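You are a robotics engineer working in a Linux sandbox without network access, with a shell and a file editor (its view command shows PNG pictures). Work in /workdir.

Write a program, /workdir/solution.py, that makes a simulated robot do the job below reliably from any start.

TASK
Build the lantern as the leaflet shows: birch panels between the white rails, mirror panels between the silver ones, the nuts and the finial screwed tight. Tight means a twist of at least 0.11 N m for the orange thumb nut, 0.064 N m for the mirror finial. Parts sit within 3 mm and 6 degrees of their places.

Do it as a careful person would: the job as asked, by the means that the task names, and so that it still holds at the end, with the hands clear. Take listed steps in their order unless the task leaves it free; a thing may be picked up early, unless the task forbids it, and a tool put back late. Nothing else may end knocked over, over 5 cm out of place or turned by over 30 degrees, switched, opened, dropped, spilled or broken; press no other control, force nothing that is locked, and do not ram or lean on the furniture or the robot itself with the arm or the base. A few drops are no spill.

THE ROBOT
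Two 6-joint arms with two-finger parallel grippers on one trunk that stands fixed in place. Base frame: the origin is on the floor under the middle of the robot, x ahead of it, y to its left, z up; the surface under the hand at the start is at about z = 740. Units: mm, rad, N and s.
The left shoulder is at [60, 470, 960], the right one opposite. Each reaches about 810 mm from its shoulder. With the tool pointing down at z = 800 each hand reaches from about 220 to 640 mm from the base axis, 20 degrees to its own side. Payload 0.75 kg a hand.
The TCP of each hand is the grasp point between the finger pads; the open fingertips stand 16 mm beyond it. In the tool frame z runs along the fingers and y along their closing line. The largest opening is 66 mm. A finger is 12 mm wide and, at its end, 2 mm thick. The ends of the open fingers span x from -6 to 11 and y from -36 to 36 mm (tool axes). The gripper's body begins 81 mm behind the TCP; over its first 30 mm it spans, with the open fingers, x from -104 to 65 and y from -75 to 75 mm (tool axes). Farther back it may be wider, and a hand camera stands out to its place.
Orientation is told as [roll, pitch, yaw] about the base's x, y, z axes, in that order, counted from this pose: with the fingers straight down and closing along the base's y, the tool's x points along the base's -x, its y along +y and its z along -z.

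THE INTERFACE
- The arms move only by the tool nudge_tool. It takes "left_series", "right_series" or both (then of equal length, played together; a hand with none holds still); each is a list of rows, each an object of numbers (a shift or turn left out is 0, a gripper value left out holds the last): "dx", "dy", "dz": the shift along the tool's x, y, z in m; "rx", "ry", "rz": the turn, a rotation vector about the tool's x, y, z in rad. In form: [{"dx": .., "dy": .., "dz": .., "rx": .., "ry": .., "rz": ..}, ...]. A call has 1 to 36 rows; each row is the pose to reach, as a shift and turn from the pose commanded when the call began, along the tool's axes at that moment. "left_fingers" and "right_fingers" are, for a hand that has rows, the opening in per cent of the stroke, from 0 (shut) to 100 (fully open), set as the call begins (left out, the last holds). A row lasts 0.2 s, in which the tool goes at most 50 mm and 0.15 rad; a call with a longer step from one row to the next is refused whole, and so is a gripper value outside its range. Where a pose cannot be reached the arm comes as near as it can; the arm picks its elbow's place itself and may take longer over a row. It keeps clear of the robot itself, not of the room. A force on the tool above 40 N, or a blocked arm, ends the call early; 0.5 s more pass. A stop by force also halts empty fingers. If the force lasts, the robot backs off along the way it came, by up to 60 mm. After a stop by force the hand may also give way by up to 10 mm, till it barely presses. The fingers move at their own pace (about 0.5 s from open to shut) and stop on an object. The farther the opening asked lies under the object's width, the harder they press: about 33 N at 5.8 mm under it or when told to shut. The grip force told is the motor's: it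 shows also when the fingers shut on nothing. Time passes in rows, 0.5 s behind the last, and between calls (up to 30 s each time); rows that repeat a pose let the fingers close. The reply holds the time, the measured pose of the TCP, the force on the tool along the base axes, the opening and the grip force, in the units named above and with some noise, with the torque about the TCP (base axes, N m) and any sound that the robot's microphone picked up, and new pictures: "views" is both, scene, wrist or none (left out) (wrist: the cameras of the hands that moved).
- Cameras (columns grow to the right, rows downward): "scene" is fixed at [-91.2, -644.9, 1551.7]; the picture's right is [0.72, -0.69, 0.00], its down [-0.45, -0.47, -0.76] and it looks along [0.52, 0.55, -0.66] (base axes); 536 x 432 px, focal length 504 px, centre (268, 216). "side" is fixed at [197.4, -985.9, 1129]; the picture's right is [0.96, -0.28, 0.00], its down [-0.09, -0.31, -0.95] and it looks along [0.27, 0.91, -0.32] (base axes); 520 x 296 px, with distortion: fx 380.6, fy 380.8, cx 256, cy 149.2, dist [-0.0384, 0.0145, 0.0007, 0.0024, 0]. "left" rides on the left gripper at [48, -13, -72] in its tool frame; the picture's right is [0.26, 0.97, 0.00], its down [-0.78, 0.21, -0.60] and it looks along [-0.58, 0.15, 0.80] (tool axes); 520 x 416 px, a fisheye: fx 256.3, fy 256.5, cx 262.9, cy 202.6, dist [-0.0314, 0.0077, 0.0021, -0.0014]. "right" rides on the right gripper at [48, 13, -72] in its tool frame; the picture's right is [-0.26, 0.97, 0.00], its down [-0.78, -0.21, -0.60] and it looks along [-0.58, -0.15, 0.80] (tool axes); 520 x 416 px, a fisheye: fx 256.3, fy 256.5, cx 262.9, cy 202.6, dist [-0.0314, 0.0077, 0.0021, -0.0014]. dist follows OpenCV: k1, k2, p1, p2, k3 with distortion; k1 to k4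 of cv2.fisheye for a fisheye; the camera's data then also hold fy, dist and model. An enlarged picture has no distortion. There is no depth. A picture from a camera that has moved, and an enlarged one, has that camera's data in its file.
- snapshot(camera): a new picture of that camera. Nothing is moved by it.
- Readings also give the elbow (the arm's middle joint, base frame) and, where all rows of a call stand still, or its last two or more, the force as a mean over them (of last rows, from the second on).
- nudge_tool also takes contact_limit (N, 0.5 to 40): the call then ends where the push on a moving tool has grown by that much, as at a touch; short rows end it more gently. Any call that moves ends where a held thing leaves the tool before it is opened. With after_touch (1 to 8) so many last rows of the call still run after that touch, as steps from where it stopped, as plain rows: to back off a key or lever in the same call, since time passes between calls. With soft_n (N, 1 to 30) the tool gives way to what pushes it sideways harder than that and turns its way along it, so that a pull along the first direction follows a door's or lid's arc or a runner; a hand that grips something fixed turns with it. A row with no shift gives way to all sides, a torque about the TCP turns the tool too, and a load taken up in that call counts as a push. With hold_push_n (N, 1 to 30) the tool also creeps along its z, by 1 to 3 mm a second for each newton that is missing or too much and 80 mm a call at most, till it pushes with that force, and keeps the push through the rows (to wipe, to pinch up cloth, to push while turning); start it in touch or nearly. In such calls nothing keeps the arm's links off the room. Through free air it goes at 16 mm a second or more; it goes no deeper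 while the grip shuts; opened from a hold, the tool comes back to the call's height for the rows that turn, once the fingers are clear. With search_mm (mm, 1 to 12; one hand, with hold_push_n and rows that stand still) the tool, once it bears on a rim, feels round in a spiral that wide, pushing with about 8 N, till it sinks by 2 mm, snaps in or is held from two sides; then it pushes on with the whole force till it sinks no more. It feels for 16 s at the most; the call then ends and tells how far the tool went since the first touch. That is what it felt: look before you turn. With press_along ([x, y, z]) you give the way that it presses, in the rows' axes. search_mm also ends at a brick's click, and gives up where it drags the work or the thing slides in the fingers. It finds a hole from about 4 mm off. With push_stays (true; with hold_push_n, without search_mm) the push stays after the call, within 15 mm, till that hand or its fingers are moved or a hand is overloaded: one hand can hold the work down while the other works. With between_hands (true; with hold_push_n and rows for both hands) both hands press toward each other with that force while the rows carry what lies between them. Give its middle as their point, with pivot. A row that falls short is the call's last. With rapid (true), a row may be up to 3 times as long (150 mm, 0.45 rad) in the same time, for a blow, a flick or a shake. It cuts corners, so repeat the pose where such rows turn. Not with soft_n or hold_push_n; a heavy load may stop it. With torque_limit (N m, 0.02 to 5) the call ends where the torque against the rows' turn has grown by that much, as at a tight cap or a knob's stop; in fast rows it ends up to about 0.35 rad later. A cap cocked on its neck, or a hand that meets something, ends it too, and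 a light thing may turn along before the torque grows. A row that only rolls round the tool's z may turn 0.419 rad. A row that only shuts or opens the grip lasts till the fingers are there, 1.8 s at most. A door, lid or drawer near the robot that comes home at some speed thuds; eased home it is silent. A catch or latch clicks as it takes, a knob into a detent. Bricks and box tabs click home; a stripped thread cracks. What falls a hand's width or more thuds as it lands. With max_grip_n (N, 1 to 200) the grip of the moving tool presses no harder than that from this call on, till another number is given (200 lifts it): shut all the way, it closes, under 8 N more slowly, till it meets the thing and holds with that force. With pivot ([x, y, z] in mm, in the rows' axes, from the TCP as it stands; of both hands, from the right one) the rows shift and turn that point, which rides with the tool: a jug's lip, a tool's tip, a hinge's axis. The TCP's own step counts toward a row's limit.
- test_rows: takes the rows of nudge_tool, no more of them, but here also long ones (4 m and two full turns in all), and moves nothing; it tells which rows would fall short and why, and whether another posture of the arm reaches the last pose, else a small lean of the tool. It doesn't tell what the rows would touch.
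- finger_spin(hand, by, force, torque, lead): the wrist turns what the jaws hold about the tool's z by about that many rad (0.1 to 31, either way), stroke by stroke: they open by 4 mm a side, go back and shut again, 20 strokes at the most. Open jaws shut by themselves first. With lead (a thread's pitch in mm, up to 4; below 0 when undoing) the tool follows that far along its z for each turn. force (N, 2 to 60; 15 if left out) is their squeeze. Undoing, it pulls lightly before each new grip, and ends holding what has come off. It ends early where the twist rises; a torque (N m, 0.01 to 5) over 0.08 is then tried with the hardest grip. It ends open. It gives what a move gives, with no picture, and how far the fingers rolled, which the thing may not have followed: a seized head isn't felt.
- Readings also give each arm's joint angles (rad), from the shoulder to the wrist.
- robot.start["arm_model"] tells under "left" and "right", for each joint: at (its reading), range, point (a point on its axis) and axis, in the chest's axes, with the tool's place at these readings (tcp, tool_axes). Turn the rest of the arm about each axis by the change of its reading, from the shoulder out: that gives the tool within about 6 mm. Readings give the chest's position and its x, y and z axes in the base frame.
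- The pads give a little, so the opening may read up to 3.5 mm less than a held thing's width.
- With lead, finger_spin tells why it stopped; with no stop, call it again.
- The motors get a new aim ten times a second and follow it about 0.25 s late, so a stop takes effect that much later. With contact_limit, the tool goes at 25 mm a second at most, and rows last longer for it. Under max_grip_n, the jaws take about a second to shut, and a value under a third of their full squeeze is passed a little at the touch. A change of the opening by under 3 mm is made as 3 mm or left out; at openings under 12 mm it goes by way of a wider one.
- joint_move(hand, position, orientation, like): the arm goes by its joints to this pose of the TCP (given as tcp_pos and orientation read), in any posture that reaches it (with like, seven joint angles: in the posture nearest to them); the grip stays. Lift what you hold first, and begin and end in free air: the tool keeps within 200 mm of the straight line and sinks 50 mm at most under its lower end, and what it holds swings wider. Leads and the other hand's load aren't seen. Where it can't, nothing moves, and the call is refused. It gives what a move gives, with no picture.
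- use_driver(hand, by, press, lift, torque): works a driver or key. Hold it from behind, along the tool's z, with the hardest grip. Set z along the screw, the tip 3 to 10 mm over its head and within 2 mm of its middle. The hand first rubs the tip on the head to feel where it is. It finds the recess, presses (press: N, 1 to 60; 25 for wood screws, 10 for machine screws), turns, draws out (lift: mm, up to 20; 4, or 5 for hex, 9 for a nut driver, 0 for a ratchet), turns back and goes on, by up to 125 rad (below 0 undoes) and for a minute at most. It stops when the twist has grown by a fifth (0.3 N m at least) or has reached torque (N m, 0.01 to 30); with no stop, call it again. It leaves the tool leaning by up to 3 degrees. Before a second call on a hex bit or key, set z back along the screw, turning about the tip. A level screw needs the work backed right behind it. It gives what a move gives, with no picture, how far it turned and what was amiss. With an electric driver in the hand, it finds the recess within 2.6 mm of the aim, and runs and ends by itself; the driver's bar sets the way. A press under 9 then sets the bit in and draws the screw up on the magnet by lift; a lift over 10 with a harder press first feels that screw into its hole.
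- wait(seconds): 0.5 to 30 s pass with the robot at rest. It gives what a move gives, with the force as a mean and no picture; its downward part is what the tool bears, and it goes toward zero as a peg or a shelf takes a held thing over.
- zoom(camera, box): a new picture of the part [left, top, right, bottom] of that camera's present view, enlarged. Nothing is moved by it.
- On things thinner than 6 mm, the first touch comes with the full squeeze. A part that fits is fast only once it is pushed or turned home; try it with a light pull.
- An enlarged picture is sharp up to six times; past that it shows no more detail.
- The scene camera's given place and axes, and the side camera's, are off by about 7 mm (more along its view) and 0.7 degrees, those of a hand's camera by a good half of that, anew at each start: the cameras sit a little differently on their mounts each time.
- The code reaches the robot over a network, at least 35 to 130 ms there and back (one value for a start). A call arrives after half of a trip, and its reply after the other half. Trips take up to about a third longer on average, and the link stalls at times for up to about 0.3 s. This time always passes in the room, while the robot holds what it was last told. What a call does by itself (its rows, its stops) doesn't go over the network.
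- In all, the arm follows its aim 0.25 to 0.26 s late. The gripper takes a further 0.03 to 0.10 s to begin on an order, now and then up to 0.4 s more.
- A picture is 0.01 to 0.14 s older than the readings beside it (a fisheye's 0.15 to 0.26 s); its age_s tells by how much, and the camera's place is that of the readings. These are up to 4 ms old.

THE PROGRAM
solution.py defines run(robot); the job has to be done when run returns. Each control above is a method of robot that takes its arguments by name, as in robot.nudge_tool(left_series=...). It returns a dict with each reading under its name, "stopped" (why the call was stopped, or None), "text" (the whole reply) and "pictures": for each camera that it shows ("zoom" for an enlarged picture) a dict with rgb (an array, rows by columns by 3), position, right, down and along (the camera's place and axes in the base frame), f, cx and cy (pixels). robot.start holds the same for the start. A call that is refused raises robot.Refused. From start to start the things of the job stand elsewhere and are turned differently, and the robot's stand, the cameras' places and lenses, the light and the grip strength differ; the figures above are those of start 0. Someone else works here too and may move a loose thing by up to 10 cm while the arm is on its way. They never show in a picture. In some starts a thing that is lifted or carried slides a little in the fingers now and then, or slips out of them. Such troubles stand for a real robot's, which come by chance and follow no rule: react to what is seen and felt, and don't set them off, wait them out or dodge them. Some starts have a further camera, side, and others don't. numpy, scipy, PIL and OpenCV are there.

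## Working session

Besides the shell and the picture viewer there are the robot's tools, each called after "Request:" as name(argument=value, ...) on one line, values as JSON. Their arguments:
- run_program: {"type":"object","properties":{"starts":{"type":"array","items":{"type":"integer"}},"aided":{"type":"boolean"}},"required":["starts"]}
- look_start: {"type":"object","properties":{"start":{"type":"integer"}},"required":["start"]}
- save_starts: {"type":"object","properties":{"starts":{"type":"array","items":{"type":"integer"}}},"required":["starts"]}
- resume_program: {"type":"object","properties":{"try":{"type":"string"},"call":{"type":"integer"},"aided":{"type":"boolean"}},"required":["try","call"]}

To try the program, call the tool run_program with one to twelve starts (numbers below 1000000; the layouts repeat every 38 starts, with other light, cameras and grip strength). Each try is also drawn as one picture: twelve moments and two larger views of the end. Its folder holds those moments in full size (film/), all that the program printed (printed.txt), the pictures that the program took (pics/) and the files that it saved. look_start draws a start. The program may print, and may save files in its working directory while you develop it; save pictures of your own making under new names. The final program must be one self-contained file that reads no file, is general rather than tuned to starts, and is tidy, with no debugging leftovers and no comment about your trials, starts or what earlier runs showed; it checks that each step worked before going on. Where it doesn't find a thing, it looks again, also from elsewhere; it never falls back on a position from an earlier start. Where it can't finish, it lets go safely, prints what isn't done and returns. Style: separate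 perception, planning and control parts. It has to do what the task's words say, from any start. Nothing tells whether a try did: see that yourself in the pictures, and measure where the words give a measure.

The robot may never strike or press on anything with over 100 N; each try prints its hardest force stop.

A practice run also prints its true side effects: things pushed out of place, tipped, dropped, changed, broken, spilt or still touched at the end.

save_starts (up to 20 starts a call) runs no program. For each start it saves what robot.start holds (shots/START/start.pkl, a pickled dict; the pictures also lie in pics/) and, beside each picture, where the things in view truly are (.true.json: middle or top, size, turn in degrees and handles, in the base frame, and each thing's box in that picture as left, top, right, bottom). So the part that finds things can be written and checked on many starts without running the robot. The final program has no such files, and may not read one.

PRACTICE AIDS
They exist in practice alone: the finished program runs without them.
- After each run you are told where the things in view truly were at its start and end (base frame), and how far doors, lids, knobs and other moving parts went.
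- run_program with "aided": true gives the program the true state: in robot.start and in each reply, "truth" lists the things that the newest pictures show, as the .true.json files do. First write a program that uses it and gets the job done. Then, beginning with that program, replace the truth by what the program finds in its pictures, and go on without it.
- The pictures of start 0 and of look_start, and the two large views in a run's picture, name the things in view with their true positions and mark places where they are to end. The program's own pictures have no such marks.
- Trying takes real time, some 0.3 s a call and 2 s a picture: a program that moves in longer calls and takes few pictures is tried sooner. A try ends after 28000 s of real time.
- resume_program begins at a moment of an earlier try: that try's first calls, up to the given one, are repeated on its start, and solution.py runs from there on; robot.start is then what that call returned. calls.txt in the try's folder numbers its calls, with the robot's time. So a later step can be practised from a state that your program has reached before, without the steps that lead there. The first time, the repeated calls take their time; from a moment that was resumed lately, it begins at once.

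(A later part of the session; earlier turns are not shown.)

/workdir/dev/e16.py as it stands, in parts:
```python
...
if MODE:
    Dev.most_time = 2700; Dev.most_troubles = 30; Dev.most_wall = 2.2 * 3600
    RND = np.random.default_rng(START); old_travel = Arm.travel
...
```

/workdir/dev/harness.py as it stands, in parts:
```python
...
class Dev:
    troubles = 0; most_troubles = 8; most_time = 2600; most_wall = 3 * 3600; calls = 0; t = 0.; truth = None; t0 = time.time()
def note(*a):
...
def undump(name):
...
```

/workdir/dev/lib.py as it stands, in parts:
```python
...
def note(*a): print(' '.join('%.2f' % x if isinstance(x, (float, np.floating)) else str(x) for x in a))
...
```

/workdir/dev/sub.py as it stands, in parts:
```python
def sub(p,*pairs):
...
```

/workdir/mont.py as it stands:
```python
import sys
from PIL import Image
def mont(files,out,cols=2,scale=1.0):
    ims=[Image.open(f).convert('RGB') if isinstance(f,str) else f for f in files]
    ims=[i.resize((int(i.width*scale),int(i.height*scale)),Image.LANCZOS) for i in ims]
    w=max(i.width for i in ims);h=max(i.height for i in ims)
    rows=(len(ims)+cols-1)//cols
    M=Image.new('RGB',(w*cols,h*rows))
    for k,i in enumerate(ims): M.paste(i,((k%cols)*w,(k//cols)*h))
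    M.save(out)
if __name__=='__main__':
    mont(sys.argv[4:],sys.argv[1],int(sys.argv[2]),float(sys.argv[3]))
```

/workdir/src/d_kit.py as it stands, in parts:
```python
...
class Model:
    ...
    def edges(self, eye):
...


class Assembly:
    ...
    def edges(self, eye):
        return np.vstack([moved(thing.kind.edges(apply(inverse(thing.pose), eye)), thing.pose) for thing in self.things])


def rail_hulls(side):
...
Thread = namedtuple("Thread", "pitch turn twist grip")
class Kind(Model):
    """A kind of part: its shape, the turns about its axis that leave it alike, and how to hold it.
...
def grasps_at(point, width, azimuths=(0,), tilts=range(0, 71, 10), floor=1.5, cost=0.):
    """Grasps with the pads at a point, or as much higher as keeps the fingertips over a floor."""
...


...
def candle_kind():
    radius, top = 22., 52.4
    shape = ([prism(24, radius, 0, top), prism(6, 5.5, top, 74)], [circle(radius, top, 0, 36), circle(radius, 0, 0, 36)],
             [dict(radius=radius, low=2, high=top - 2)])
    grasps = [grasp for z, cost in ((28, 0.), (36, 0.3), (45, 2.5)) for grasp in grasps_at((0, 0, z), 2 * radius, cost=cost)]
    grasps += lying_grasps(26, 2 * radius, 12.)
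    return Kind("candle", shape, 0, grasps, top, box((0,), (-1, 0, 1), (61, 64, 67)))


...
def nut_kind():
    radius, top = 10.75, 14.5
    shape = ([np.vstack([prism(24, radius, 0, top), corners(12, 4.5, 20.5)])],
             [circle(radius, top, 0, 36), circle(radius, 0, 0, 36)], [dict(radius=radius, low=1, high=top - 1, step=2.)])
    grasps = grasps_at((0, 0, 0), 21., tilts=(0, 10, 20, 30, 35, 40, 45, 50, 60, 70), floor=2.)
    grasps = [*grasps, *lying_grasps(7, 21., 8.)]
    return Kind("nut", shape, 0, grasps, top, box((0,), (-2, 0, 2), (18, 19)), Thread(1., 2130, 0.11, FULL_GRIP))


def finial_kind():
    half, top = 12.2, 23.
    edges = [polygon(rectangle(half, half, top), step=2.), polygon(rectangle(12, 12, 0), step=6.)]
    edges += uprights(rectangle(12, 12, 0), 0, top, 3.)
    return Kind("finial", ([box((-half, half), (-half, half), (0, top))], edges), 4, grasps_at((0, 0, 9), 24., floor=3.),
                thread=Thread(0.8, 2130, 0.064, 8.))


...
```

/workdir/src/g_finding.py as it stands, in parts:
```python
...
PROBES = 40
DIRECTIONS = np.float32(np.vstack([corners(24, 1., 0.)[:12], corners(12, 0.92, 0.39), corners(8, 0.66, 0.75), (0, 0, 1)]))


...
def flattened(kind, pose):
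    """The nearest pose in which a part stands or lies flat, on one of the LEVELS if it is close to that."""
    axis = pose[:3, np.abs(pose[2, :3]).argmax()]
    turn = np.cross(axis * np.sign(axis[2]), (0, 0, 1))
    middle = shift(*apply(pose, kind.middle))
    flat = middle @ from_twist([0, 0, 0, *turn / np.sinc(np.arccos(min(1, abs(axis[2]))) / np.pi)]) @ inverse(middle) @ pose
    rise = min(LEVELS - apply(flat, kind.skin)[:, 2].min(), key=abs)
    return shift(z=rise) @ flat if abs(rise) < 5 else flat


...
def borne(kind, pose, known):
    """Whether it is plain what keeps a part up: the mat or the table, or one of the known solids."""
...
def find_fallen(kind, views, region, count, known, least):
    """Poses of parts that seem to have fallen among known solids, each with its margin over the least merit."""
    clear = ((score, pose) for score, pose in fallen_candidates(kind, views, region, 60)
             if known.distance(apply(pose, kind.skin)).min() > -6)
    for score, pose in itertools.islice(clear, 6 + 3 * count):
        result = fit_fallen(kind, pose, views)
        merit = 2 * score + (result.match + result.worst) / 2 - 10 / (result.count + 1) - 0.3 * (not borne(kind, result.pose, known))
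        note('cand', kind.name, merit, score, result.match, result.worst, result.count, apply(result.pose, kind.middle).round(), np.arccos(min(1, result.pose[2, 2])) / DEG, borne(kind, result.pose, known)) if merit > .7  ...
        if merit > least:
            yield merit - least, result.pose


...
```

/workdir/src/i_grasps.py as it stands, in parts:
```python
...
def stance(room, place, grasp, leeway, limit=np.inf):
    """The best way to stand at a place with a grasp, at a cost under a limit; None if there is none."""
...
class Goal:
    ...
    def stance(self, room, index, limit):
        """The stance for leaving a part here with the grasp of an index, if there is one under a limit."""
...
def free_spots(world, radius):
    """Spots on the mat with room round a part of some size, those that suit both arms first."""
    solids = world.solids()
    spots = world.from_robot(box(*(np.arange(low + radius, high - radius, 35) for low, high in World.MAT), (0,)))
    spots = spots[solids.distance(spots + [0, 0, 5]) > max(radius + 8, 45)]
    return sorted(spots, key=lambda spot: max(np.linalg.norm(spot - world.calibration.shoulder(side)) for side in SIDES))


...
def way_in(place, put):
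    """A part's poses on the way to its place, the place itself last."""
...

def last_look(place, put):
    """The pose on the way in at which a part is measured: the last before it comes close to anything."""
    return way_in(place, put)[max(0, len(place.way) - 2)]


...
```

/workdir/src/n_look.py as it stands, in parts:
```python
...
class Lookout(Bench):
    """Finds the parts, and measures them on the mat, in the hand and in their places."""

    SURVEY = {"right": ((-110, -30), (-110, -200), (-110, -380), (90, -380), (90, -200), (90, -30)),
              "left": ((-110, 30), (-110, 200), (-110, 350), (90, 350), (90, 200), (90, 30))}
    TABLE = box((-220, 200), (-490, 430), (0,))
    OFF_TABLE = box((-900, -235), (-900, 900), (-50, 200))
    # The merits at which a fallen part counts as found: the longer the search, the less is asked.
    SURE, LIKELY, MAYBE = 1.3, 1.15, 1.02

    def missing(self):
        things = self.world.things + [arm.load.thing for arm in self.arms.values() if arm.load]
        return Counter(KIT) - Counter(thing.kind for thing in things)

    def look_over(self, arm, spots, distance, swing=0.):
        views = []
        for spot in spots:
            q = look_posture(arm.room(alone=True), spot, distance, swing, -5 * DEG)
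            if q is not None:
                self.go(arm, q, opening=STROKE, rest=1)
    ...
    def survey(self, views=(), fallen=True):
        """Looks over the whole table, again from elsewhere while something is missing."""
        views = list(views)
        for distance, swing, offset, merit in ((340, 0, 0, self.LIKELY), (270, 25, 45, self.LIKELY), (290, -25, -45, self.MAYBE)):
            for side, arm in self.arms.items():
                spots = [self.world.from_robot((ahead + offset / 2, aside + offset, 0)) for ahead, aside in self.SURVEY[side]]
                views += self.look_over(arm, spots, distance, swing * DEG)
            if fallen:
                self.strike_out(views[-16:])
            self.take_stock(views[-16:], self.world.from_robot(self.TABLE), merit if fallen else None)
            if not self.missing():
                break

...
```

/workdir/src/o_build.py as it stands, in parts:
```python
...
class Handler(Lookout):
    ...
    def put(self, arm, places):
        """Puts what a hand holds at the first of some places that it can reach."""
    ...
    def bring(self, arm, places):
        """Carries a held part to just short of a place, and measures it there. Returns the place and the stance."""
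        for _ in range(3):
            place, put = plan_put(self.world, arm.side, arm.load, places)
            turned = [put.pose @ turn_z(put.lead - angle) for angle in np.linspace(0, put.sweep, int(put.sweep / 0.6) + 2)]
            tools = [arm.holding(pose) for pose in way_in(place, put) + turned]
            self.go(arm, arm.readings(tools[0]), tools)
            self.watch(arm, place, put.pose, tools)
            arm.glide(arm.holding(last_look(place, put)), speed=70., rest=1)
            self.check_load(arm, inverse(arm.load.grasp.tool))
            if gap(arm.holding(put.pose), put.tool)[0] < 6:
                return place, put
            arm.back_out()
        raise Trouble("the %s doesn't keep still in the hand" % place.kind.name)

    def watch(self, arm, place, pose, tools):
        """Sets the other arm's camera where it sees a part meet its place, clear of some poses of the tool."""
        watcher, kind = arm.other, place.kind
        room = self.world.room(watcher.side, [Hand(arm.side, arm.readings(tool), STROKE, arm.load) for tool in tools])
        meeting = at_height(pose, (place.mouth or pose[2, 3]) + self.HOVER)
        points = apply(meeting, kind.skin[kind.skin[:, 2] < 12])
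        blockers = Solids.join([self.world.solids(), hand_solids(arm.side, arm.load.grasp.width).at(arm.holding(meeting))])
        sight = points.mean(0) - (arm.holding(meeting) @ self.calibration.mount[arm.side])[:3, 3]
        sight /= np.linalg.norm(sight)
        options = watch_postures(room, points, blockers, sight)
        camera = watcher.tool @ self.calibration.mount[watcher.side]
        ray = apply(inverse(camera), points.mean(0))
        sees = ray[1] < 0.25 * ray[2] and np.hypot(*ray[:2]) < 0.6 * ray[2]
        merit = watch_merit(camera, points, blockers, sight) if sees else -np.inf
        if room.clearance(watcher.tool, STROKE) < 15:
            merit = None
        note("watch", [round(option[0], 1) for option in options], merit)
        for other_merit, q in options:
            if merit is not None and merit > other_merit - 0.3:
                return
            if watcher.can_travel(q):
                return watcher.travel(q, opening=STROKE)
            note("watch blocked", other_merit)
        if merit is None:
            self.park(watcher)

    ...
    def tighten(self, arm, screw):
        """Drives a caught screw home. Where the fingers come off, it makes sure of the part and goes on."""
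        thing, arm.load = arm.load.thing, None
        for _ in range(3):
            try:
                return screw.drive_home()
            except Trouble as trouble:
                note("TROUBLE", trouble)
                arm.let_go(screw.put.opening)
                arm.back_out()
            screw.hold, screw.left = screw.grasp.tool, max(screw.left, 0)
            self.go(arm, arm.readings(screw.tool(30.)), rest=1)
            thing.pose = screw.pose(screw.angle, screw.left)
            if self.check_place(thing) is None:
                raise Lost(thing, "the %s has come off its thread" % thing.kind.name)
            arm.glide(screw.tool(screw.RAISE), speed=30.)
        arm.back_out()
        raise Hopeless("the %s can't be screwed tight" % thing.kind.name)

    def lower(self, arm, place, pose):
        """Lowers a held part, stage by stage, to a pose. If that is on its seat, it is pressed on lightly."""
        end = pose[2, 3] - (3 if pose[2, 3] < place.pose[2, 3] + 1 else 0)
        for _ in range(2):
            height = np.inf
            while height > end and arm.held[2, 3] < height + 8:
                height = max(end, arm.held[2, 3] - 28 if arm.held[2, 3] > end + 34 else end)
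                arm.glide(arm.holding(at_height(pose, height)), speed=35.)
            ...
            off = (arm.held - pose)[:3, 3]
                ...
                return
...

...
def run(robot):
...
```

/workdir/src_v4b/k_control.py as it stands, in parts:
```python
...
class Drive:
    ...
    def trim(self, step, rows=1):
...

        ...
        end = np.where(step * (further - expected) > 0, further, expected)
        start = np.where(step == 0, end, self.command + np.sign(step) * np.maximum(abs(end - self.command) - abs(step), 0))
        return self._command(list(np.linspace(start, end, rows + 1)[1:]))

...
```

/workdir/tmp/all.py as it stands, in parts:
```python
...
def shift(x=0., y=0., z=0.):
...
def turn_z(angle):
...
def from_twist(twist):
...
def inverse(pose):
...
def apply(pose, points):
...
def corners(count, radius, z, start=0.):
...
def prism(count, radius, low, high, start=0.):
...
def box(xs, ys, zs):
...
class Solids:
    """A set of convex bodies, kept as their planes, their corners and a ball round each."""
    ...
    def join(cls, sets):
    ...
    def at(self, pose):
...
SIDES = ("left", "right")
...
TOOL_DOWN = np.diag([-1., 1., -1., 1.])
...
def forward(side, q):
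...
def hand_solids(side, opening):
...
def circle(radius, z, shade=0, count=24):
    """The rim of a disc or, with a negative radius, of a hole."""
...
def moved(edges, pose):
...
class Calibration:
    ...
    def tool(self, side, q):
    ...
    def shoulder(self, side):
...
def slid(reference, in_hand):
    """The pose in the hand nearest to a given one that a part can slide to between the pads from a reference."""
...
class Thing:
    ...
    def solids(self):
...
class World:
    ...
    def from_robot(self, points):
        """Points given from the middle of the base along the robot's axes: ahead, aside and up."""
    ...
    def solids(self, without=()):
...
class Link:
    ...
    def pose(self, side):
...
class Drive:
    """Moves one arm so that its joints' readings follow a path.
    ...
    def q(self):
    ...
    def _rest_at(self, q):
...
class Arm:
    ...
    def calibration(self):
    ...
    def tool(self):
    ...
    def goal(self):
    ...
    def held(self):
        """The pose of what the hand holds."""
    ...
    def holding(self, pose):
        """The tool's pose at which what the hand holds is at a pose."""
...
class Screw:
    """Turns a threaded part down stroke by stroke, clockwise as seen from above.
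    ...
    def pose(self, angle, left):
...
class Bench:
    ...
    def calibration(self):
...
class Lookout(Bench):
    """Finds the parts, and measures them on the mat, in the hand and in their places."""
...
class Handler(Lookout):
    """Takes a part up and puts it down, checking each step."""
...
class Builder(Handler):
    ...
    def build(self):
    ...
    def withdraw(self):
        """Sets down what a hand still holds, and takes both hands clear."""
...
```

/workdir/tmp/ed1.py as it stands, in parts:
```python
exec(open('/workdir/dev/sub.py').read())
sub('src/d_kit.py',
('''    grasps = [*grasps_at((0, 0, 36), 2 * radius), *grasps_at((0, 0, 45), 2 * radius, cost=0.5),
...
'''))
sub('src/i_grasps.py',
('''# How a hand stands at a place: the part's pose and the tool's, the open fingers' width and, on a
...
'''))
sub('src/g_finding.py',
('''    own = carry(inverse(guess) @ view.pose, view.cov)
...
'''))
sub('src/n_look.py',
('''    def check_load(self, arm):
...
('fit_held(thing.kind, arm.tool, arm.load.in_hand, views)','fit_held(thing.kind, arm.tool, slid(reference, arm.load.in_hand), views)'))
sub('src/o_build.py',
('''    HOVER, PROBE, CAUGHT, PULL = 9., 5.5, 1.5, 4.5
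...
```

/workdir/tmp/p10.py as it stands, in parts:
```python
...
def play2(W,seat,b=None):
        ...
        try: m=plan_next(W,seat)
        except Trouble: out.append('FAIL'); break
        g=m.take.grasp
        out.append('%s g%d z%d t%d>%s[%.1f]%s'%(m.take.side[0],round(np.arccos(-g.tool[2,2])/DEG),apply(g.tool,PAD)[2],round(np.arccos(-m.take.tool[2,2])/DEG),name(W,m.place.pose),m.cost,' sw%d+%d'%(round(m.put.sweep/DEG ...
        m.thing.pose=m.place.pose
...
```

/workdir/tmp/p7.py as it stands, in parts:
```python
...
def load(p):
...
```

```bash
cd /workdir && cat src/a_geometry.py src/c_edges.py src/f_calibration.py; cat build.sh; python3 -c "import pyflakes" ; python3 -c "import pycodestyle"
```

```text
"""Builds the lantern with two soft arms and their hand cameras.

The file has five parts: geometry, models (of the robot and of the kit),
perception, planning and control; the job itself is at the end.
Units are mm, rad, N and s. A pose is a 4 x 4 matrix; a twist is a shift and a
rotation vector in a pose's own axes.
"""
import copy
import itertools
from collections import Counter, namedtuple

import cv2
import numpy as np
from scipy.ndimage import gaussian_filter1d, maximum_filter
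from scipy.spatial import ConvexHull

DEG = np.pi / 180


# ======================================================================
# Geometry
# ======================================================================

def shift(x=0., y=0., z=0.):
    return np.array([[1., 0, 0, x], [0, 1, 0, y], [0, 0, 1, z], [0, 0, 0, 1]])


def turn_x(angle):
    c, s = np.cos(angle), np.sin(angle)
    return np.array([[1., 0, 0, 0], [0, c, -s, 0], [0, s, c, 0], [0, 0, 0, 1]])


def turn_y(angle):
    c, s = np.cos(angle), np.sin(angle)
    return np.array([[c, 0, s, 0], [0, 1., 0, 0], [-s, 0, c, 0], [0, 0, 0, 1]])


def turn_z(angle):
    c, s = np.cos(angle), np.sin(angle)
    return np.array([[c, -s, 0, 0], [s, c, 0, 0], [0, 0, 1., 0], [0, 0, 0, 1]])


def from_twist(twist):
    pose = shift(*twist[:3])
    pose[:3, :3] = cv2.Rodrigues(np.array(twist[3:], float))[0]
    return pose


def to_twist(pose):
    """The shift and the rotation vector of a pose, exact also for tiny turns."""
    r = pose[:3, :3]
    sine = np.array([r[2, 1] - r[1, 2], r[0, 2] - r[2, 0], r[1, 0] - r[0, 1]]) / 2
    size, cosine = np.linalg.norm(sine), (np.trace(r) - 1) / 2
    if cosine < -0.999:
        return np.r_[pose[:3, 3], cv2.Rodrigues(r.copy())[0].ravel()]
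    return np.r_[pose[:3, 3], sine * np.arctan2(size, cosine) / max(size, 1e-12)]


def inverse(pose):
    result = np.eye(4)
    result[:3, :3] = pose[:3, :3].T
    result[:3, 3] = -pose[:3, :3].T @ pose[:3, 3]
    return result


def adjoint(pose):
    """Carries a twist from a pose's own axes to those that the pose is given in."""
    result = np.zeros((6, 6))
    result[:3, :3] = result[3:, 3:] = pose[:3, :3]
    result[:3, 3:] = np.cross(pose[:3, 3], pose[:3, :3].T).T
    return result


def carry(pose, cov):
    """Carries the covariance of a twist as `adjoint` carries the twist."""
    a = adjoint(pose)
    return a @ cov @ a.T


def spread(shifts, turns):
    """The covariance of a twist from its deviations in mm and in degrees."""
    return np.diag(np.r_[np.ones(3) * shifts, np.ones(3) * turns * DEG] ** 2)


def apply(pose, points):
    return np.asarray(points, float) @ pose[:3, :3].T + pose[:3, 3]


def blend(start, end, share):
    return start @ from_twist(to_twist(inverse(start) @ end) * share)


def gap(a, b):
    """How far two poses are apart: distance and angle."""
    twist = to_twist(inverse(a) @ b)
    return np.linalg.norm(twist[:3]), np.linalg.norm(twist[3:])


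def heading(vector):
    return np.arctan2(vector[1], vector[0])


def levelled(pose, height=None):
    """A pose set upright, and at another height if one is given."""
    return shift(*pose[:2, 3], pose[2, 3] if height is None else height) @ turn_z(heading(pose[:2, 0]))


def at_height(pose, height):
    return shift(z=height - pose[2, 3]) @ pose


def corners(count, radius, z, start=0.):
    angles = start + np.arange(count) * 2 * np.pi / count
    return np.c_[radius * np.cos(angles), radius * np.sin(angles), np.full(count, float(z))]


def prism(count, radius, low, high, start=0.):
    return np.vstack([corners(count, radius, low, start), corners(count, radius, high, start)])


def box(xs, ys, zs):
    return np.array(list(itertools.product(xs, ys, zs)), float)


def surface(hull, step=5.):
    """Points spread over a convex body's surface."""
    points = []
    for a, b, c in hull[ConvexHull(hull).simplices]:
        count = int(max(np.linalg.norm([a - b, b - c, c - a], axis=1)) / step * 2) + 1
        u, v = np.mgrid[:count + 1, :count + 1].reshape(2, -1, 1) / count
        points.append((a + u * (b - a) + v * (c - a))[(u + v).ravel() < 1.001])
    points = np.vstack([hull, *points])
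    return points[np.unique(np.floor(points / step), axis=0, return_index=True)[1]]


class Solids:
    """A set of convex bodies, kept as their planes, their corners and a ball round each."""

    def __init__(self, planes, points, balls):
        self.planes, self.points, self.balls = planes, points, balls

    @classmethod
    def of(cls, hulls):
        def body(hull):
            middle = (hull.min(0) + hull.max(0)) / 2
            ball = np.r_[middle, np.linalg.norm(hull - middle, axis=1).max()]
            return cls(np.unique(ConvexHull(hull).equations.round(4), axis=0)[None], hull, ball[None])

        return cls.join([body(hull) for hull in hulls])

    @classmethod
    def join(cls, sets):
        slots = np.arange(max(s.planes.shape[1] for s in sets))
        return cls(np.concatenate([s.planes[:, slots % s.planes.shape[1]] for s in sets]),
                   np.vstack([s.points for s in sets]), np.vstack([s.balls for s in sets]))

    def at(self, pose):
        balls = np.column_stack([apply(pose, self.balls[:, :3]), self.balls[:, 3]])
        return Solids(self.planes @ inverse(pose), apply(pose, self.points), balls)

    def grown(self, margin):
        return Solids(self.planes - [0, 0, 0, margin], self.points, self.balls + [0, 0, 0, 2 * max(margin, 0)])

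    def distance(self, points):
        """A lower bound of each point's distance from the nearest body."""
        heights = self.planes.reshape(-1, 4) @ np.c_[points, np.ones(len(points))].T
        return heights.reshape(*self.planes.shape[:2], -1).max(1).min(0)

    def hide(self, eye, points):
        """Which of the points lie behind a body, seen from the eye."""
        rays, middles = (points - eye).astype(np.float32), (self.balls[:, :3] - eye).astype(np.float32)
        lengths, dots = (rays ** 2).sum(1) + 1e-6, middles @ rays.T
        shares = np.clip(dots / lengths, 0, 1)
        near = shares * (shares * lengths - 2 * dots) < (self.balls[:, 3] ** 2 - (middles ** 2).sum(1))[:, None]
        hidden = np.zeros(len(points), bool)
        for body in np.flatnonzero(near.any(1)):
            planes, some = self.planes[body], np.flatnonzero(near[body] & ~hidden)
            rate = planes[:, :3] @ rays[some].T
            cross = -(planes[:, :3] @ eye + planes[:, 3])[:, None] / np.where(np.abs(rate) < 1e-6, 1e-6, rate)
            enter = np.where(rate <= -1e-6, cross, 0).max(0)
            leave = np.where(rate > -1e-6, cross, 1).min(0)
            hidden[some] = (enter < np.minimum(leave, 1)) & (enter > 0)
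        return hidden


# ======================================================================
# Models: edges
#
# An edge point is a row of place (3), tangent (3), outward direction (3) and
# shade: 1 where the thing is brighter than what lies outside, -1 where it is
# darker, 0 where it may be either.
# ======================================================================

def line(start, end, outward, shade=0, step=3.):
    start, end = np.array(start, float), np.array(end, float)
    length = np.linalg.norm(end - start)
    count = max(2, int(round(length / step)))
    places = start + np.outer((np.arange(count) + 0.7) / (count + 0.4), end - start)
    return np.c_[places, np.tile(np.r_[(end - start) / length, outward, shade], (count, 1))]


def circle(radius, z, shade=0, count=24):
    """The rim of a disc or, with a negative radius, of a hole."""
    out = corners(count, 1., 0., np.pi / count)
    return np.c_[out * abs(radius) + [0, 0, z], -out[:, 1], out[:, 0], out[:, 2],
                 out * np.sign(radius), np.full(count, shade)]


def polygon(points, shade=0, step=3., hole=False):
    """The rim of a level face whose corners go anticlockwise."""
    return np.vstack([line(a, b, np.cross(b - a, [0, 0, -1 if hole else 1]) / np.linalg.norm(b - a), shade, step)
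                      for a, b in zip(points, np.roll(points, -1, axis=0))])


def flanks(eye, radius, low, high, shade=0, centre=(0., 0.), step=3.):
    """The two outlines of an upright cylinder as an eye sees them."""
    away = np.array(centre) - eye[:2]
    half = np.arccos(radius / max(np.linalg.norm(away), 1.01 * radius))
    outs = [np.array([np.cos(a), np.sin(a)]) for a in (heading(-away) + half, heading(-away) - half)]
    return np.vstack([line((*(centre + radius * o), low), (*(centre + radius * o), high), (*o, 0), shade, step)
                      for o in outs])


def moved(edges, pose):
    turn = pose[:3, :3].T
    return np.c_[apply(pose, edges[:, :3]), edges[:, 3:6] @ turn, edges[:, 6:9] @ turn, edges[:, 9]]


def finger_edges(opening):
    """The outline of both fingers' ends as the hand's own camera sees it."""
    upper, lower = np.array([7.8, 0.68, FINGERTIP]), np.array([-1.58, 0., FINGERTIP - 2.33])
    one = np.vstack([line(upper, upper + (6.95, 16.16, -36), (0, 1, .3), -1, 2.),
                     line(lower, lower + (-12.96, 3.56, -36), (-1, -1, 0), -1, 2.),
                     line(upper, lower, (0, -1, .5), -1, 2.)])
    one = moved(one, shift(y=opening / 2))
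    return np.vstack([one, moved(one, np.diag([1., -1, 1, 1]))])


# ======================================================================
# Perception: where the hands and their cameras truly are
# ======================================================================

class Calibration:
    """Links the joints' readings to the world, whose axes are those of the lantern's base.

    For each arm it holds the readings' offsets, how far the links sag under their weight and
    how the camera sits; and it holds where the base stands. All follow by least squares from
    pictures of the base and of the fingers.
    """

    SAG = np.array([0., -0.8e-3, 0., 0., 0., 0.])
    ARM_DOUBT = np.r_[[0.06] * 6, 1e-5, 1e-3, 1.5e-3, 4e-3, 4e-3, 1e-5, [5.] * 3, [0.5 * DEG] * 3]
    BASE_DOUBT = np.array([60., 60., 4., 10 * DEG])
    BASE_SLIP = np.array([0.7, 0.7, 0., 0.3 * DEG])
    JOINT_NOISE = 0.8e-3

    def __init__(self, base):
        arm = np.r_[np.zeros(6), self.SAG, np.zeros(6)]
        self.start = np.r_[arm, arm, base[:3, 3], heading(base[:2, 0])]
        self.prior = np.diag(np.r_[self.ARM_DOUBT, self.ARM_DOUBT, self.BASE_DOUBT] ** -2.)
        self.base_sights, self.finger_sights = [], []
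        self._adopt(self.start.copy(), np.linalg.inv(self.prior))

    def _adopt(self, values, cov):
        self.values, self.cov = values, cov
        self.root = inverse(shift(*values[36:39]) @ turn_z(values[39]))
        self.mount = {side: camera_mount(side) @ from_twist(values[self._slots(side)][12:]) for side in SIDES}

    @staticmethod
    def _slots(side):
        return slice(0, 18) if side == "left" else slice(18, 36)

    def _error(self, side, q):
        values = self.values[self._slots(side)]
        return values[:6] + values[6:12] * weight_torques(side, q)

    def tool(self, side, q):
        return self.root @ forward(side, q + self._error(side, q))

    def camera(self, side, q):
        return self.tool(side, q) @ self.mount[side]

    def shoulder(self, side):
        return apply(self.root, SHOULDER[side])

    def readings(self, side, tool):
        """The joints' readings with which the tool truly is at a pose; None if there are none."""
        true = backward(side, inverse(self.root) @ tool)
        if true is None:
            return None
        return true - self._error(side, true - self.values[self._slots(side)][:6])

    def _linearised(self, side, q):
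        """The camera's pose, how its twist follows the values, and the noise of that twist."""
        camera = self.camera(side, q)
        joints = adjoint(inverse(self.mount[side])) @ jacobian(side, q + self._error(side, q))
        slopes = np.zeros((6, len(self.values)))
        slopes[:, self._slots(side)] = np.c_[joints, joints * weight_torques(side, q), np.eye(6)]
        to_camera = adjoint(inverse(camera))
        slopes[:, 36:39] = -to_camera[:, :3] @ self.root[:3, :3]
        slopes[:, 39] = -to_camera[:, 5]
        return camera, slopes, joints @ joints.T * self.JOINT_NOISE ** 2 + spread(0.15, 0.03)

    def camera_cov(self, side, q):
        _, slopes, noise = self._linearised(side, q)
        return slopes @ self.cov @ slopes.T + noise

    def saw_base(self, side, q, camera, information):
        """Takes in a camera's pose in the world, with the information of its twist."""
        self.base_sights.append((side, q, camera, information))
        self.solve()

    def saw_fingers(self, side, mount, information):
        self.finger_sights.append((side, mount, information))
        self.solve()

    def allow_slip(self):
        """Sums up what was seen so far, and allows that the base has since slipped in its nest."""
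        self.cov[36:, 36:] += np.diag(self.BASE_SLIP ** 2)
        self.start, self.prior = self.values.copy(), np.linalg.inv(self.cov)
        self.base_sights, self.finger_sights = [], []

    def solve(self):
        for _ in range(6):
            hessian, gradient = self.prior.copy(), self.prior @ (self.start - self.values)
            terms = []
            for side, q, seen, information in self.base_sights:
                camera, slopes, noise = self._linearised(side, q)
                terms.append((to_twist(inverse(camera) @ seen), slopes, information, noise))
            for side, seen, information in self.finger_sights:
                slopes = np.zeros((6, len(self.values)))
                slopes[:, self._slots(side)][:, 12:] = np.eye(6)
                terms.append((to_twist(inverse(self.mount[side]) @ seen), slopes, information, spread(0.1, 0.1)))
            for miss, slopes, information, noise in terms:
                weight = np.linalg.solve(np.eye(6) + information @ noise, information)
                unexplained = np.linalg.solve(np.eye(6) + weight @ slopes @ self.cov @ slopes.T, weight)
                weight = weight / (1 + miss @ unexplained @ miss / 30)
                hessian += slopes.T @ weight @ slopes
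                gradient += slopes.T @ weight @ miss
            step = np.linalg.solve(hessian, gradient)
            self._adopt(self.values + step, np.linalg.inv(hessian))
            if step @ hessian @ step < 4:
                break
#!/bin/bash
cd /workdir; cat src/[a-z]_*.py dev/harness.py dev/$1.py > solution.py; python3 -m pyflakes solution.py 2>/dev/null | head; python3 -c "exec(open('solution.py').read())"Traceback (most recent call last):
  File "<string>", line 1, in <module>
    import pyflakes
ModuleNotFoundError: No module named 'pyflakes'
Traceback (most recent call last):
  File "<string>", line 1, in <module>
    import pycodestyle
ModuleNotFoundError: No module named 'pycodestyle'
```

```bash
cd /workdir && cat > dev/strip.py <<'EOF'
"""src -> clean single file (no dev lines)."""
import glob,re,ast,sys
src=''.join(open(f).read() for f in sorted(glob.glob('/workdir/src/[a-z]_*.py')))
out=[l for l in src.split('\n') if not re.match(r'\s*(note|keep|checkpoint)\(',l)]
text='\n'.join(out); tree=ast.parse(text)
open(sys.argv[1] if len(sys.argv)>1 else '/workdir/tmp/clean.py','w').write(text)
names=[n.id for n in ast.walk(tree) if isinstance(n,ast.Name) and isinstance(n.ctx,ast.Load)]+[n.attr for n in ast.walk(tree) if isinstance(n,ast.Attribute) and isinstance(n.ctx,ast.Load)]
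defs=[n.name for n in ast.walk(tree) if isinstance(n,(ast.FunctionDef,ast.ClassDef))]+[n.id for n in ast.walk(tree) if isinstance(n,ast.Name) and isinstance(n.ctx,ast.Store)]+[n.attr for n in ast.walk(tree) if isinstance(n,ast.Attribute) and isinstance(n.ctx,ast.Store)]
print('unused',sorted({d for d in defs if d not in names}-{'run','__init__','_'}))
import builtins
args=[a.arg for n in ast.walk(tree) if isinstance(n,ast.arguments) for a in n.args+n.kwonlyargs+[x for x in(n.vararg,n.kwarg) if x]]
imps=[a.asname or a.name for n in ast.walk(tree) if isinstance(n,(ast.Import,ast.ImportFrom)) for a in n.names]
exc=[n.name for n in ast.walk(tree) if isinstance(n,ast.ExceptHandler)]
print('undefined',sorted({n.id for n in ast.walk(tree) if isinstance(n,ast.Name) and isinstance(n.ctx,ast.Load)}-set(defs+args+imps+exc+dir(builtins))))
print('unused imports',[i for i in imps if i not in names])
for fn in [n for n in ast.walk(tree) if isinstance(n,ast.FunctionDef)]:
    used={n.id for n in ast.walk(fn) if isinstance(n,ast.Name) and isinstance(n.ctx,ast.Load)}
    st={n.id for n in ast.walk(fn) if isinstance(n,ast.Name) and isinstance(n.ctx,ast.Store)}|{a.arg for a in fn.args.args}|{n.name for n in ast.walk(fn) if isinstance(n,ast.ExceptHandler) and n.name}
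    if st-used-{'_','self','cls'}: print('  local unused',fn.name,st-used-{'_','self','cls'})
print(len(out),'lines; long:'); [print('  ',len(l),l.strip()[:70]) for l in out if len(l)>120]
EOF
python3 dev/strip.py
```

```text
unused []
undefined []
unused imports []
  local unused tighten {'trouble'}
2757 lines; long:
   121 return np.vstack([moved(thing.kind.edges(apply(inverse(thing.pose), ey
   121 shape = ([prism(24, radius, 0, top), prism(6, 5.5, top, 74)], [circle(
   125 grasps = [grasp for z, cost in ((28, 0.), (36, 0.3), (45, 2.5)) for gr
   121 [circle(radius, top, 0, 36), circle(radius, 0, 0, 36)], [dict(radius=r
   121 return Kind("finial", ([box((-half, half), (-half, half), (0, top))], 
   122 DIRECTIONS = np.float32(np.vstack([corners(24, 1., 0.)[:12], corners(1
   124 flat = middle @ from_twist([0, 0, 0, *turn / np.sinc(np.arccos(min(1, 
   133 merit = 2 * score + (result.match + result.worst) / 2 - 10 / (result.c
   121 return sorted(spots, key=lambda spot: max(np.linalg.norm(spot - world.
   123 start = np.where(step == 0, end, self.command + np.sign(step) * np.max
   130 for distance, swing, offset, merit in ((340, 0, 0, self.LIKELY), (270,
   126 spots = [self.world.from_robot((ahead + offset / 2, aside + offset, 0)
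   123 turned = [put.pose @ turn_z(put.lead - angle) for angle in np.linspace
   123 blockers = Solids.join([self.world.solids(), hand_solids(arm.side, arm
```

```bash
cd /workdir && cat > tmp/ed2.py <<'EOF'
exec(open('/workdir/dev/sub.py').read())
sub('src/d_kit.py',
('''        return np.vstack([moved(thing.kind.edges(apply(inverse(thing.pose), eye)), thing.pose) for thing in self.things])
''','''        return np.vstack([moved(thing.kind.edges(apply(inverse(thing.pose), eye)), thing.pose)
                          for thing in self.things])
'''),
('''    shape = ([prism(24, radius, 0, top), prism(6, 5.5, top, 74)], [circle(radius, top, 0, 36), circle(radius, 0, 0, 36)],
             [dict(radius=radius, low=2, high=top - 2)])
    grasps = [grasp for z, cost in ((28, 0.), (36, 0.3), (45, 2.5)) for grasp in grasps_at((0, 0, z), 2 * radius, cost=cost)]
''','''    shape = ([prism(24, radius, 0, top), prism(6, 5.5, top, 74)],
             [circle(radius, top, 0, 36), circle(radius, 0, 0, 36)], [dict(radius=radius, low=2, high=top - 2)])
    grasps = [grasp for z, cost in ((28, 0.), (35, 0.3), (41, 1.3), (45, 2.5))
              for grasp in grasps_at((0, 0, z), 2 * radius, cost=cost)]
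'''),
('''             [circle(radius, top, 0, 36), circle(radius, 0, 0, 36)], [dict(radius=radius, low=1, high=top - 1, step=2.)])
''','''             [circle(radius, top, 0, 36), circle(radius, 0, 0, 36)],
             [dict(radius=radius, low=1, high=top - 1, step=2.)])
'''),
('''    return Kind("finial", ([box((-half, half), (-half, half), (0, top))], edges), 4, grasps_at((0, 0, 9), 24., floor=3.),
                thread=Thread(0.8, 2130, 0.064, 8.))
''','''    shape = [box((-half, half), (-half, half), (0, top))], edges
    return Kind("finial", shape, 4, grasps_at((0, 0, 9), 24., floor=3.), thread=Thread(0.8, 2130, 0.064, 8.))
'''))
sub('src/g_finding.py',
('''DIRECTIONS = np.float32(np.vstack([corners(24, 1., 0.)[:12], corners(12, 0.92, 0.39), corners(8, 0.66, 0.75), (0, 0, 1)]))
''','''DIRECTIONS = np.float32([*corners(24, 1., 0.)[:12], *corners(12, 0.92, 0.39), *corners(8, 0.66, 0.75), (0, 0, 1)])
'''),
('''    turn = np.cross(axis * np.sign(axis[2]), (0, 0, 1))
    middle = shift(*apply(pose, kind.middle))
    flat = middle @ from_twist([0, 0, 0, *turn / np.sinc(np.arccos(min(1, abs(axis[2]))) / np.pi)]) @ inverse(middle) @ pose
''','''    turn = np.cross(axis * np.sign(axis[2]), (0, 0, 1)) / np.sinc(np.arccos(min(1, abs(axis[2]))) / np.pi)
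    middle = shift(*apply(pose, kind.middle))
    flat = middle @ from_twist([0, 0, 0, *turn]) @ inverse(middle) @ pose
'''),
('''        merit = 2 * score + (result.match + result.worst) / 2 - 10 / (result.count + 1) - 0.3 * (not borne(kind, result.pose, known))
''','''        doubt = 10 / (result.count + 1) + (0. if borne(kind, result.pose, known) else 0.3)
        merit = 2 * score + (result.match + result.worst) / 2 - doubt
'''))
sub('src/i_grasps.py',
('''    return sorted(spots, key=lambda spot: max(np.linalg.norm(spot - world.calibration.shoulder(side)) for side in SIDES))
''','''    shoulders = np.array([world.calibration.shoulder(side) for side in SIDES])
    return sorted(spots, key=lambda spot: np.linalg.norm(shoulders - spot, axis=1).max())
'''))
sub('src/k_control.py',
('''        start = np.where(step == 0, end, self.command + np.sign(step) * np.maximum(abs(end - self.command) - abs(step), 0))
''','''        slack = np.sign(step) * np.maximum(abs(end - self.command) - abs(step), 0)
        start = np.where(step == 0, end, self.command + slack)
'''))
sub('src/n_look.py',
('''    SURE, LIKELY, MAYBE = 1.3, 1.15, 1.02
''','''    SURE, LIKELY, MAYBE = 1.3, 1.15, 1.02
    # The rounds of a survey: the camera's distance, its swing (degrees), an offset of the spots, and that merit.
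    ROUNDS = ((340, 0, 0, LIKELY), (270, 25, 45, LIKELY), (290, -25, -45, MAYBE))
'''),
('''        for distance, swing, offset, merit in ((340, 0, 0, self.LIKELY), (270, 25, 45, self.LIKELY), (290, -25, -45, self.MAYBE)):
            for side, arm in self.arms.items():
                spots = [self.world.from_robot((ahead + offset / 2, aside + offset, 0)) for ahead, aside in self.SURVEY[side]]
''','''        for distance, swing, offset, merit in self.ROUNDS:
            for side, arm in self.arms.items():
                spots = self.world.from_robot([(x + offset / 2, y + offset, 0) for x, y in self.SURVEY[side]])
'''))
sub('src/o_build.py',
('''            turned = [put.pose @ turn_z(put.lead - angle) for angle in np.linspace(0, put.sweep, int(put.sweep / 0.6) + 2)]
            tools = [arm.holding(pose) for pose in way_in(place, put) + turned]
''','''            tools = [arm.holding(pose) for pose in way_in(place, put) + swept(put)]
'''),
('''        blockers = Solids.join([self.world.solids(), hand_solids(arm.side, arm.load.grasp.width).at(arm.holding(meeting))])
        sight = points.mean(0) - (arm.holding(meeting) @ self.calibration.mount[arm.side])[:3, 3]
''','''        tool = arm.holding(meeting)
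        blockers = Solids.join([self.world.solids(), hand_solids(arm.side, arm.load.grasp.width).at(tool)])
        sight = points.mean(0) - (tool @ self.calibration.mount[arm.side])[:3, 3]
'''),
('''            except Trouble as trouble:
                note("TROUBLE", trouble)
                arm.let_go''','''            except Trouble:
                note("TROUBLE", sys.exc_info()[1])
                arm.let_go'''))
sub('src/i_grasps.py',
('''def last_look(place, put):''','''def swept(put):
    """A part's poses through the sweep of a stance."""
    return [put.pose @ turn_z(put.lead - angle) for angle in np.linspace(0, put.sweep, int(put.sweep / 0.6) + 2)]


def last_look(place, put):'''))
EOF
python3 tmp/ed2.py && python3 dev/strip.py && cat dev/e15.py | head -60
```

```text
unused []
undefined []
unused imports []
2770 lines; long:
# full runs; carry experiment on slip starts; forced topple on starts >= 380
def carry_test(robot):
    Dev.most_time = 1500; Dev.most_troubles = 14
    b = Builder(robot); b.persist(b.prepare, 2)
    rnd = np.random.default_rng(START)
    def step(kind):
        arm = next((arm for arm in b.arms.values() if arm.load), None)
        if arm is None:
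            if not b.world.loose(kind): b.survey()
            if not b.world.loose(kind): raise Hopeless('no ' + kind.name)
            rooms = [b.world.room(side) for side in SIDES]
            starts = {t: pickup(t.kind, t.pose) for t in b.world.loose(kind)}
            for stop in stopovers(b.world, kind):
                move = plan_move(rooms, starts, stop, TO_TAKE, WORST_COST)
                if move: break
            else: raise Trouble('no move')
            note('PLAN', kind.name, move.take.side, move.cost, move.thing.pose[:3, 3], move.thing.pose[2, 2])
            arm = b.take(move)
            for side_spot in ((-60, 0, 0), (-100, -SIGN[arm.side] * 200, 0)):
                q = look_posture(arm.room(alone=True), b.world.from_robot(side_spot), 300, 0, 15 * DEG)
                if q is not None: b.go(arm, q)
        b.put(arm, stopovers(b.world, arm.load.thing.kind))
        return True
    for kind in [NUT, ROOF, FINIAL, CANDLE, NUT, FRAME] * 8:
        try: b.persist(lambda: step(kind), 4, seat(kind, shift(z=500), 500))
        except Hopeless as e: note('HOPELESS', e)
def topple_test(robot):
    Dev.most_time = 1100; Dev.most_troubles = 14
    b = Builder(robot); b.persist(b.prepare, 2)
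    for kind, height, tilt in ((CANDLE, 60, 75), (NUT, 90, 60), (FINIAL, 90, 60), (ROOF, 130, 30), (NUT, 140, 20), (FINIAL, 140, 20), (ROOF, 140, 15), (NUT, 140, 40)):
        s = next(s for s in b.todo if s.kind is kind)
        state = {'dropped': False}
        def step():
            arm = next((arm for arm in b.arms.values() if arm.load), None)
            if arm is None:
                if not b.world.loose(kind): b.survey()
                if not b.world.loose(kind): raise Hopeless('no ' + kind.name)
                rooms = [b.world.room(side) for side in SIDES]
                things = b.world.loose(kind); things = [t for t in things if not upright(t.pose)] or things
                starts = {t: pickup(t.kind, t.pose) for t in things}
                for stop in stopovers(b.world, kind):
                    move = plan_move(rooms, starts, stop, TO_TAKE, WORST_COST)
                    if move: break
                else: raise Trouble('no move')
                note('PLAN', kind.name, move.take.side, move.cost, move.thing.pose[:3, 3], move.thing.pose[2, 2])
                arm = b.take(move)
            if not state['dropped']:
                state['dropped'] = True
                spot = stopovers(b.world, kind)[0].pose[:3, 3]
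                tool = shift(*spot + [0, 0, height]) @ lean(bearing_from(arm.room(), spot), tilt * DEG)
                b.go(arm, arm.readings(tool), rest=1); note('DROPPED', kind.name, arm.held[:3, 3], arm.held[2, 2])
                arm.drive.work_fingers(arm.load.grasp.width + 12); arm._check(arm.drive.work_fingers(0.))
            b.put(arm, stopovers(b.world, kind))
            return True
        try: b.persist(step, 5, seat(kind, shift(z=500), 500))
        except Hopeless as e: note('HOPELESS', e)
def main(robot):
    b = resumed(robot)
    if b is not None:
        b.build(); b.withdraw()
```

```bash
cd /workdir && cat > dev/mock.py <<'EOF'
# kinematic dry run of the job code: no pictures, a floor for the held part
exec(open('/workdir/dev/lib.py').read())
class M: n=0; floor=None; b=None
def setq(link,side,q):
    t=forward(side,q); r=t@TOOL_DOWN; link.reply=dict(link.reply)
    link.reply[side+'_tcp_pos']=t[:3,3]; link.reply[side+'_orientation']=[np.arctan2(r[2,1],r[2,2]),-np.arcsin(r[2,0]),np.arctan2(r[1,0],r[0,0])]; link.reply[side+'_joint angles']=np.insert(q,2,0)
def _nudge(self,twists,opening=None,**o):
    M.n+=1; Dev.calls+=1; arm=M.b.arms[self.side]; q=self.goal.copy()
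    if M.floor is not None and arm.load:
        for _ in range(3):
            z=(arm.calibration.tool(self.side,q)@arm.load.in_hand)[2,3]
            if z<M.floor or M.stuck: q[1]-=(M.floor-z)/550
    setq(self.link,self.side,q)
    if opening is not None: self.link.reply[self.side+'_gripper_width']=opening if opening>0 else M.width
    self.link.reply['stopped']=None
    return self.link.reply
Drive._nudge=_nudge
Drive.restart=lambda self,q:(self._rest_at(q),setq(self.link,self.side,q),setattr(self,'sure',True))
Lookout.check_on=lambda *a:None
def cl(self,arm,ref): arm.load=arm.load._replace(in_hand=slid(ref,arm.load.in_hand))
Lookout.check_load=cl
Lookout.check_place=lambda self,t,m=0:t.pose
oe=Handler.engage
def engage(self,arm,place,put):
    M.floor=place.mouth-1 if put.sweep else (place.mouth if M.fail else None); M.stuck=False
    try: return oe(self,arm,place,put)
    finally: M.floor=None; M.fail=False
Handler.engage=engage
os_=Screw.start
def st(self): os_(self); M.stuck=True
Screw.start=st
Screw.tighten_round=Screw.tighten_square=lambda s:True
ot=Handler.take
def take(self,move): M.width=move.take.grasp.width; return ot(self,move)
Handler.take=take
def note(*a):
    if a[0] in('PLAN','PECK','PULL','TROUBLE'): print(Dev.calls,' '.join('%.2f' % x if isinstance(x, (float, np.floating)) else str(x) for x in a))
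def checkpoint(*a): pass
M.b=b=undump(sys.argv[1]); M.fail=True
b.build(); b.withdraw(); print('done',Dev.calls)
EOF
grep "CHECKPOINT birch" runs/020_start132/log.txt | head -1; OMP_NUM_THREADS=1 timeout 550 python3 dev/mock.py runs/020_start132/cp0321.pkl 2>&1 | cut -c1-150
```

```text
 321  496.0 CHECKPOINT birch panel cpu 36.89 wall 1814.35
0 PLAN birch panel left 17.92 60.08 True [ 28.2  -48.84  15.8 ] 0.00 0.00 89.00
13 PECK birch panel (0, 0) [-0.   -0.15  1.58] [-0.15 -0.22 -0.01]
16 PECK birch panel (0, 0) [-0.   -0.15  1.58] [-0.15 -0.22 -0.01]
19 PECK birch panel (-1.5, 0) [0.01 1.39 1.56] [-0.3  -0.46 -0.02]
22 PECK birch panel (1.3, 0) [-0.01 -1.48  1.59] [-0.01 -0.01 -0.  ]
25 PECK birch panel (-0.7, 1.3) [1.42 0.27 1.57] [-0.23 -0.33  0.1 ]
28 PECK birch panel (-0.7, -1.3) [-1.13  0.81  1.57] [-0.21 -0.33 -0.11]
31 PECK birch panel (0.7, 1.3) [ 1.13 -1.11  1.59] [-0.08 -0.11  0.09]
34 PECK birch panel (0.7, -1.3) [-1.42 -0.57  1.59] [-0.06 -0.11 -0.12]
36 TROUBLE the birch panel doesn't go into its place
45 PECK birch panel (0, 0) [ 0.01  1.69 -5.45] [-0.46 -0.69 -0.03]
51 PLAN birch panel left 11.30 50.00 False [-56.4   0.   15.8] 0.00 0.00 82.00
65 PECK birch panel (0, 0) [ 0.72  1.57 -5.48] [ 0.92 -0.42  0.  ]
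71 PLAN birch panel right 5.68 40.00 True [28.2  48.84 15.8 ] 0.00 0.00 82.00
87 PECK birch panel (0, 0) [-1.76  0.26 -5.49] [-0.98 -0.39  0.  ]
93 PLAN birch panel left 4.82 50.00 True [-56.4   0.   15.8] 0.00 0.00 82.00
107 PECK birch panel (0, 0) [ 0.72  1.57 -5.48] [ 0.92 -0.42  0.  ]
113 PLAN mirror panel left 4.37 40.00 True [56.4  0.  15.8] 0.00 0.00 82.00
126 PECK mirror panel (0, 0) [ 0.4   1.74 -5.44] [ 1.05 -0.24  0.  ]
132 PLAN mirror panel left 9.19 30.00 False [-28.2   48.84  15.8 ] 0.00 0.00 82.00
145 PECK mirror panel (0, 0) [ 0.38  1.82 -5.41] [-0.72 -0.81 -0.  ]
151 PLAN mirror panel right 4.06 30.00 True [-28.2  -48.84  15.8 ] 0.00 0.00 82.00
167 PECK mirror panel (0, 0) [-1.73  0.63 -5.48] [1.1  0.19 0.  ]
173 PLAN mirror panel left 5.42 40.00 True [-28.2   48.84  15.8 ] 0.00 0.00 82.00
187 PECK mirror panel (0, 0) [ 0.33  1.83 -5.41] [-0.72 -0.84 -0.  ]
193 PLAN frame right 1.02 30.00 True [  0.    0.  110.6] 0.00 0.00 7.60
207 PECK frame (0, 0) [-0.79  0.29 -5.56] [-1.2  -0.21  0.  ]
213 PLAN nut right 4.94 40.00 True [ -0.   -65.13 119.1 ] 70.00 10.00 8.66
227 PECK nut (0, 0) [-0.1   0.05  0.1 ] [ 0.32  0.62 -0.  ]
229 PULL -1.31
230 PULL -1.27
231 PULL -1.27
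296 PLAN nut right 6.25 45.00 True [ 56.4   32.56 119.1 ] 60.00 20.00 8.72
309 PECK nut (0, 0) [-0.08  0.02  0.31] [ 0.18  0.63 -0.  ]
311 PULL -1.61
312 PULL -1.53
313 PULL -1.53
388 PLAN nut right 2.39 20.00 True [-56.4   32.56 119.1 ] 130.00 60.00 7.94
400 PECK nut (0, 0) [-0.21  0.06 -0.58] [ 0.1   0.88 -0.  ]
402 PULL -0.47
403 PULL -0.47
404 PULL -0.47
442 PLAN roof right 1.64 40.00 True [  0.    0.  113.6] 0.00 0.00 36.66
454 PECK roof (0, 0) [-0.87  0.27 -5.54] [-0.84  0.91 -0.  ]
460 PLAN finial right 3.53 40.00 True [  0.    0.  153.4] 90.00 30.00 9.66
472 PECK finial (0, 0) [-0.07  0.03 -0.07] [ 0.29  0.76 -0.  ]
474 PULL -1.61
475 PULL -1.58
476 PULL -1.58
done 529
```

```bash
cd /workdir && python3 - <<'EOF'
exec(open('/workdir/dev/sub.py').read())
sub('src/o_build.py',
('''        end = pose[2, 3] - (3 if pose[2, 3] < place.pose[2, 3] + 1 else 0)
''','''        end = min(arm.held[2, 3], pose[2, 3] - (3 if pose[2, 3] < place.pose[2, 3] + 1 else 0))
'''))
sub('dev/harness.py',('most_troubles = 8; most_time = 2600; most_wall = 3 * 3600','most_troubles = 14; most_time = 3200; most_wall = 3.4 * 3600'))
EOF
sed -i 's/Dev.most_wall = 2.2 \* 3600/Dev.most_wall = 2.5 * 3600/' dev/e16.py
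rm -f tmp/abort; ./build.sh e16 && cp -r src src_v5
df -h /workdir | tail -1
```

```text
/dev/vda        252G  8.8G   73G  11% /
```

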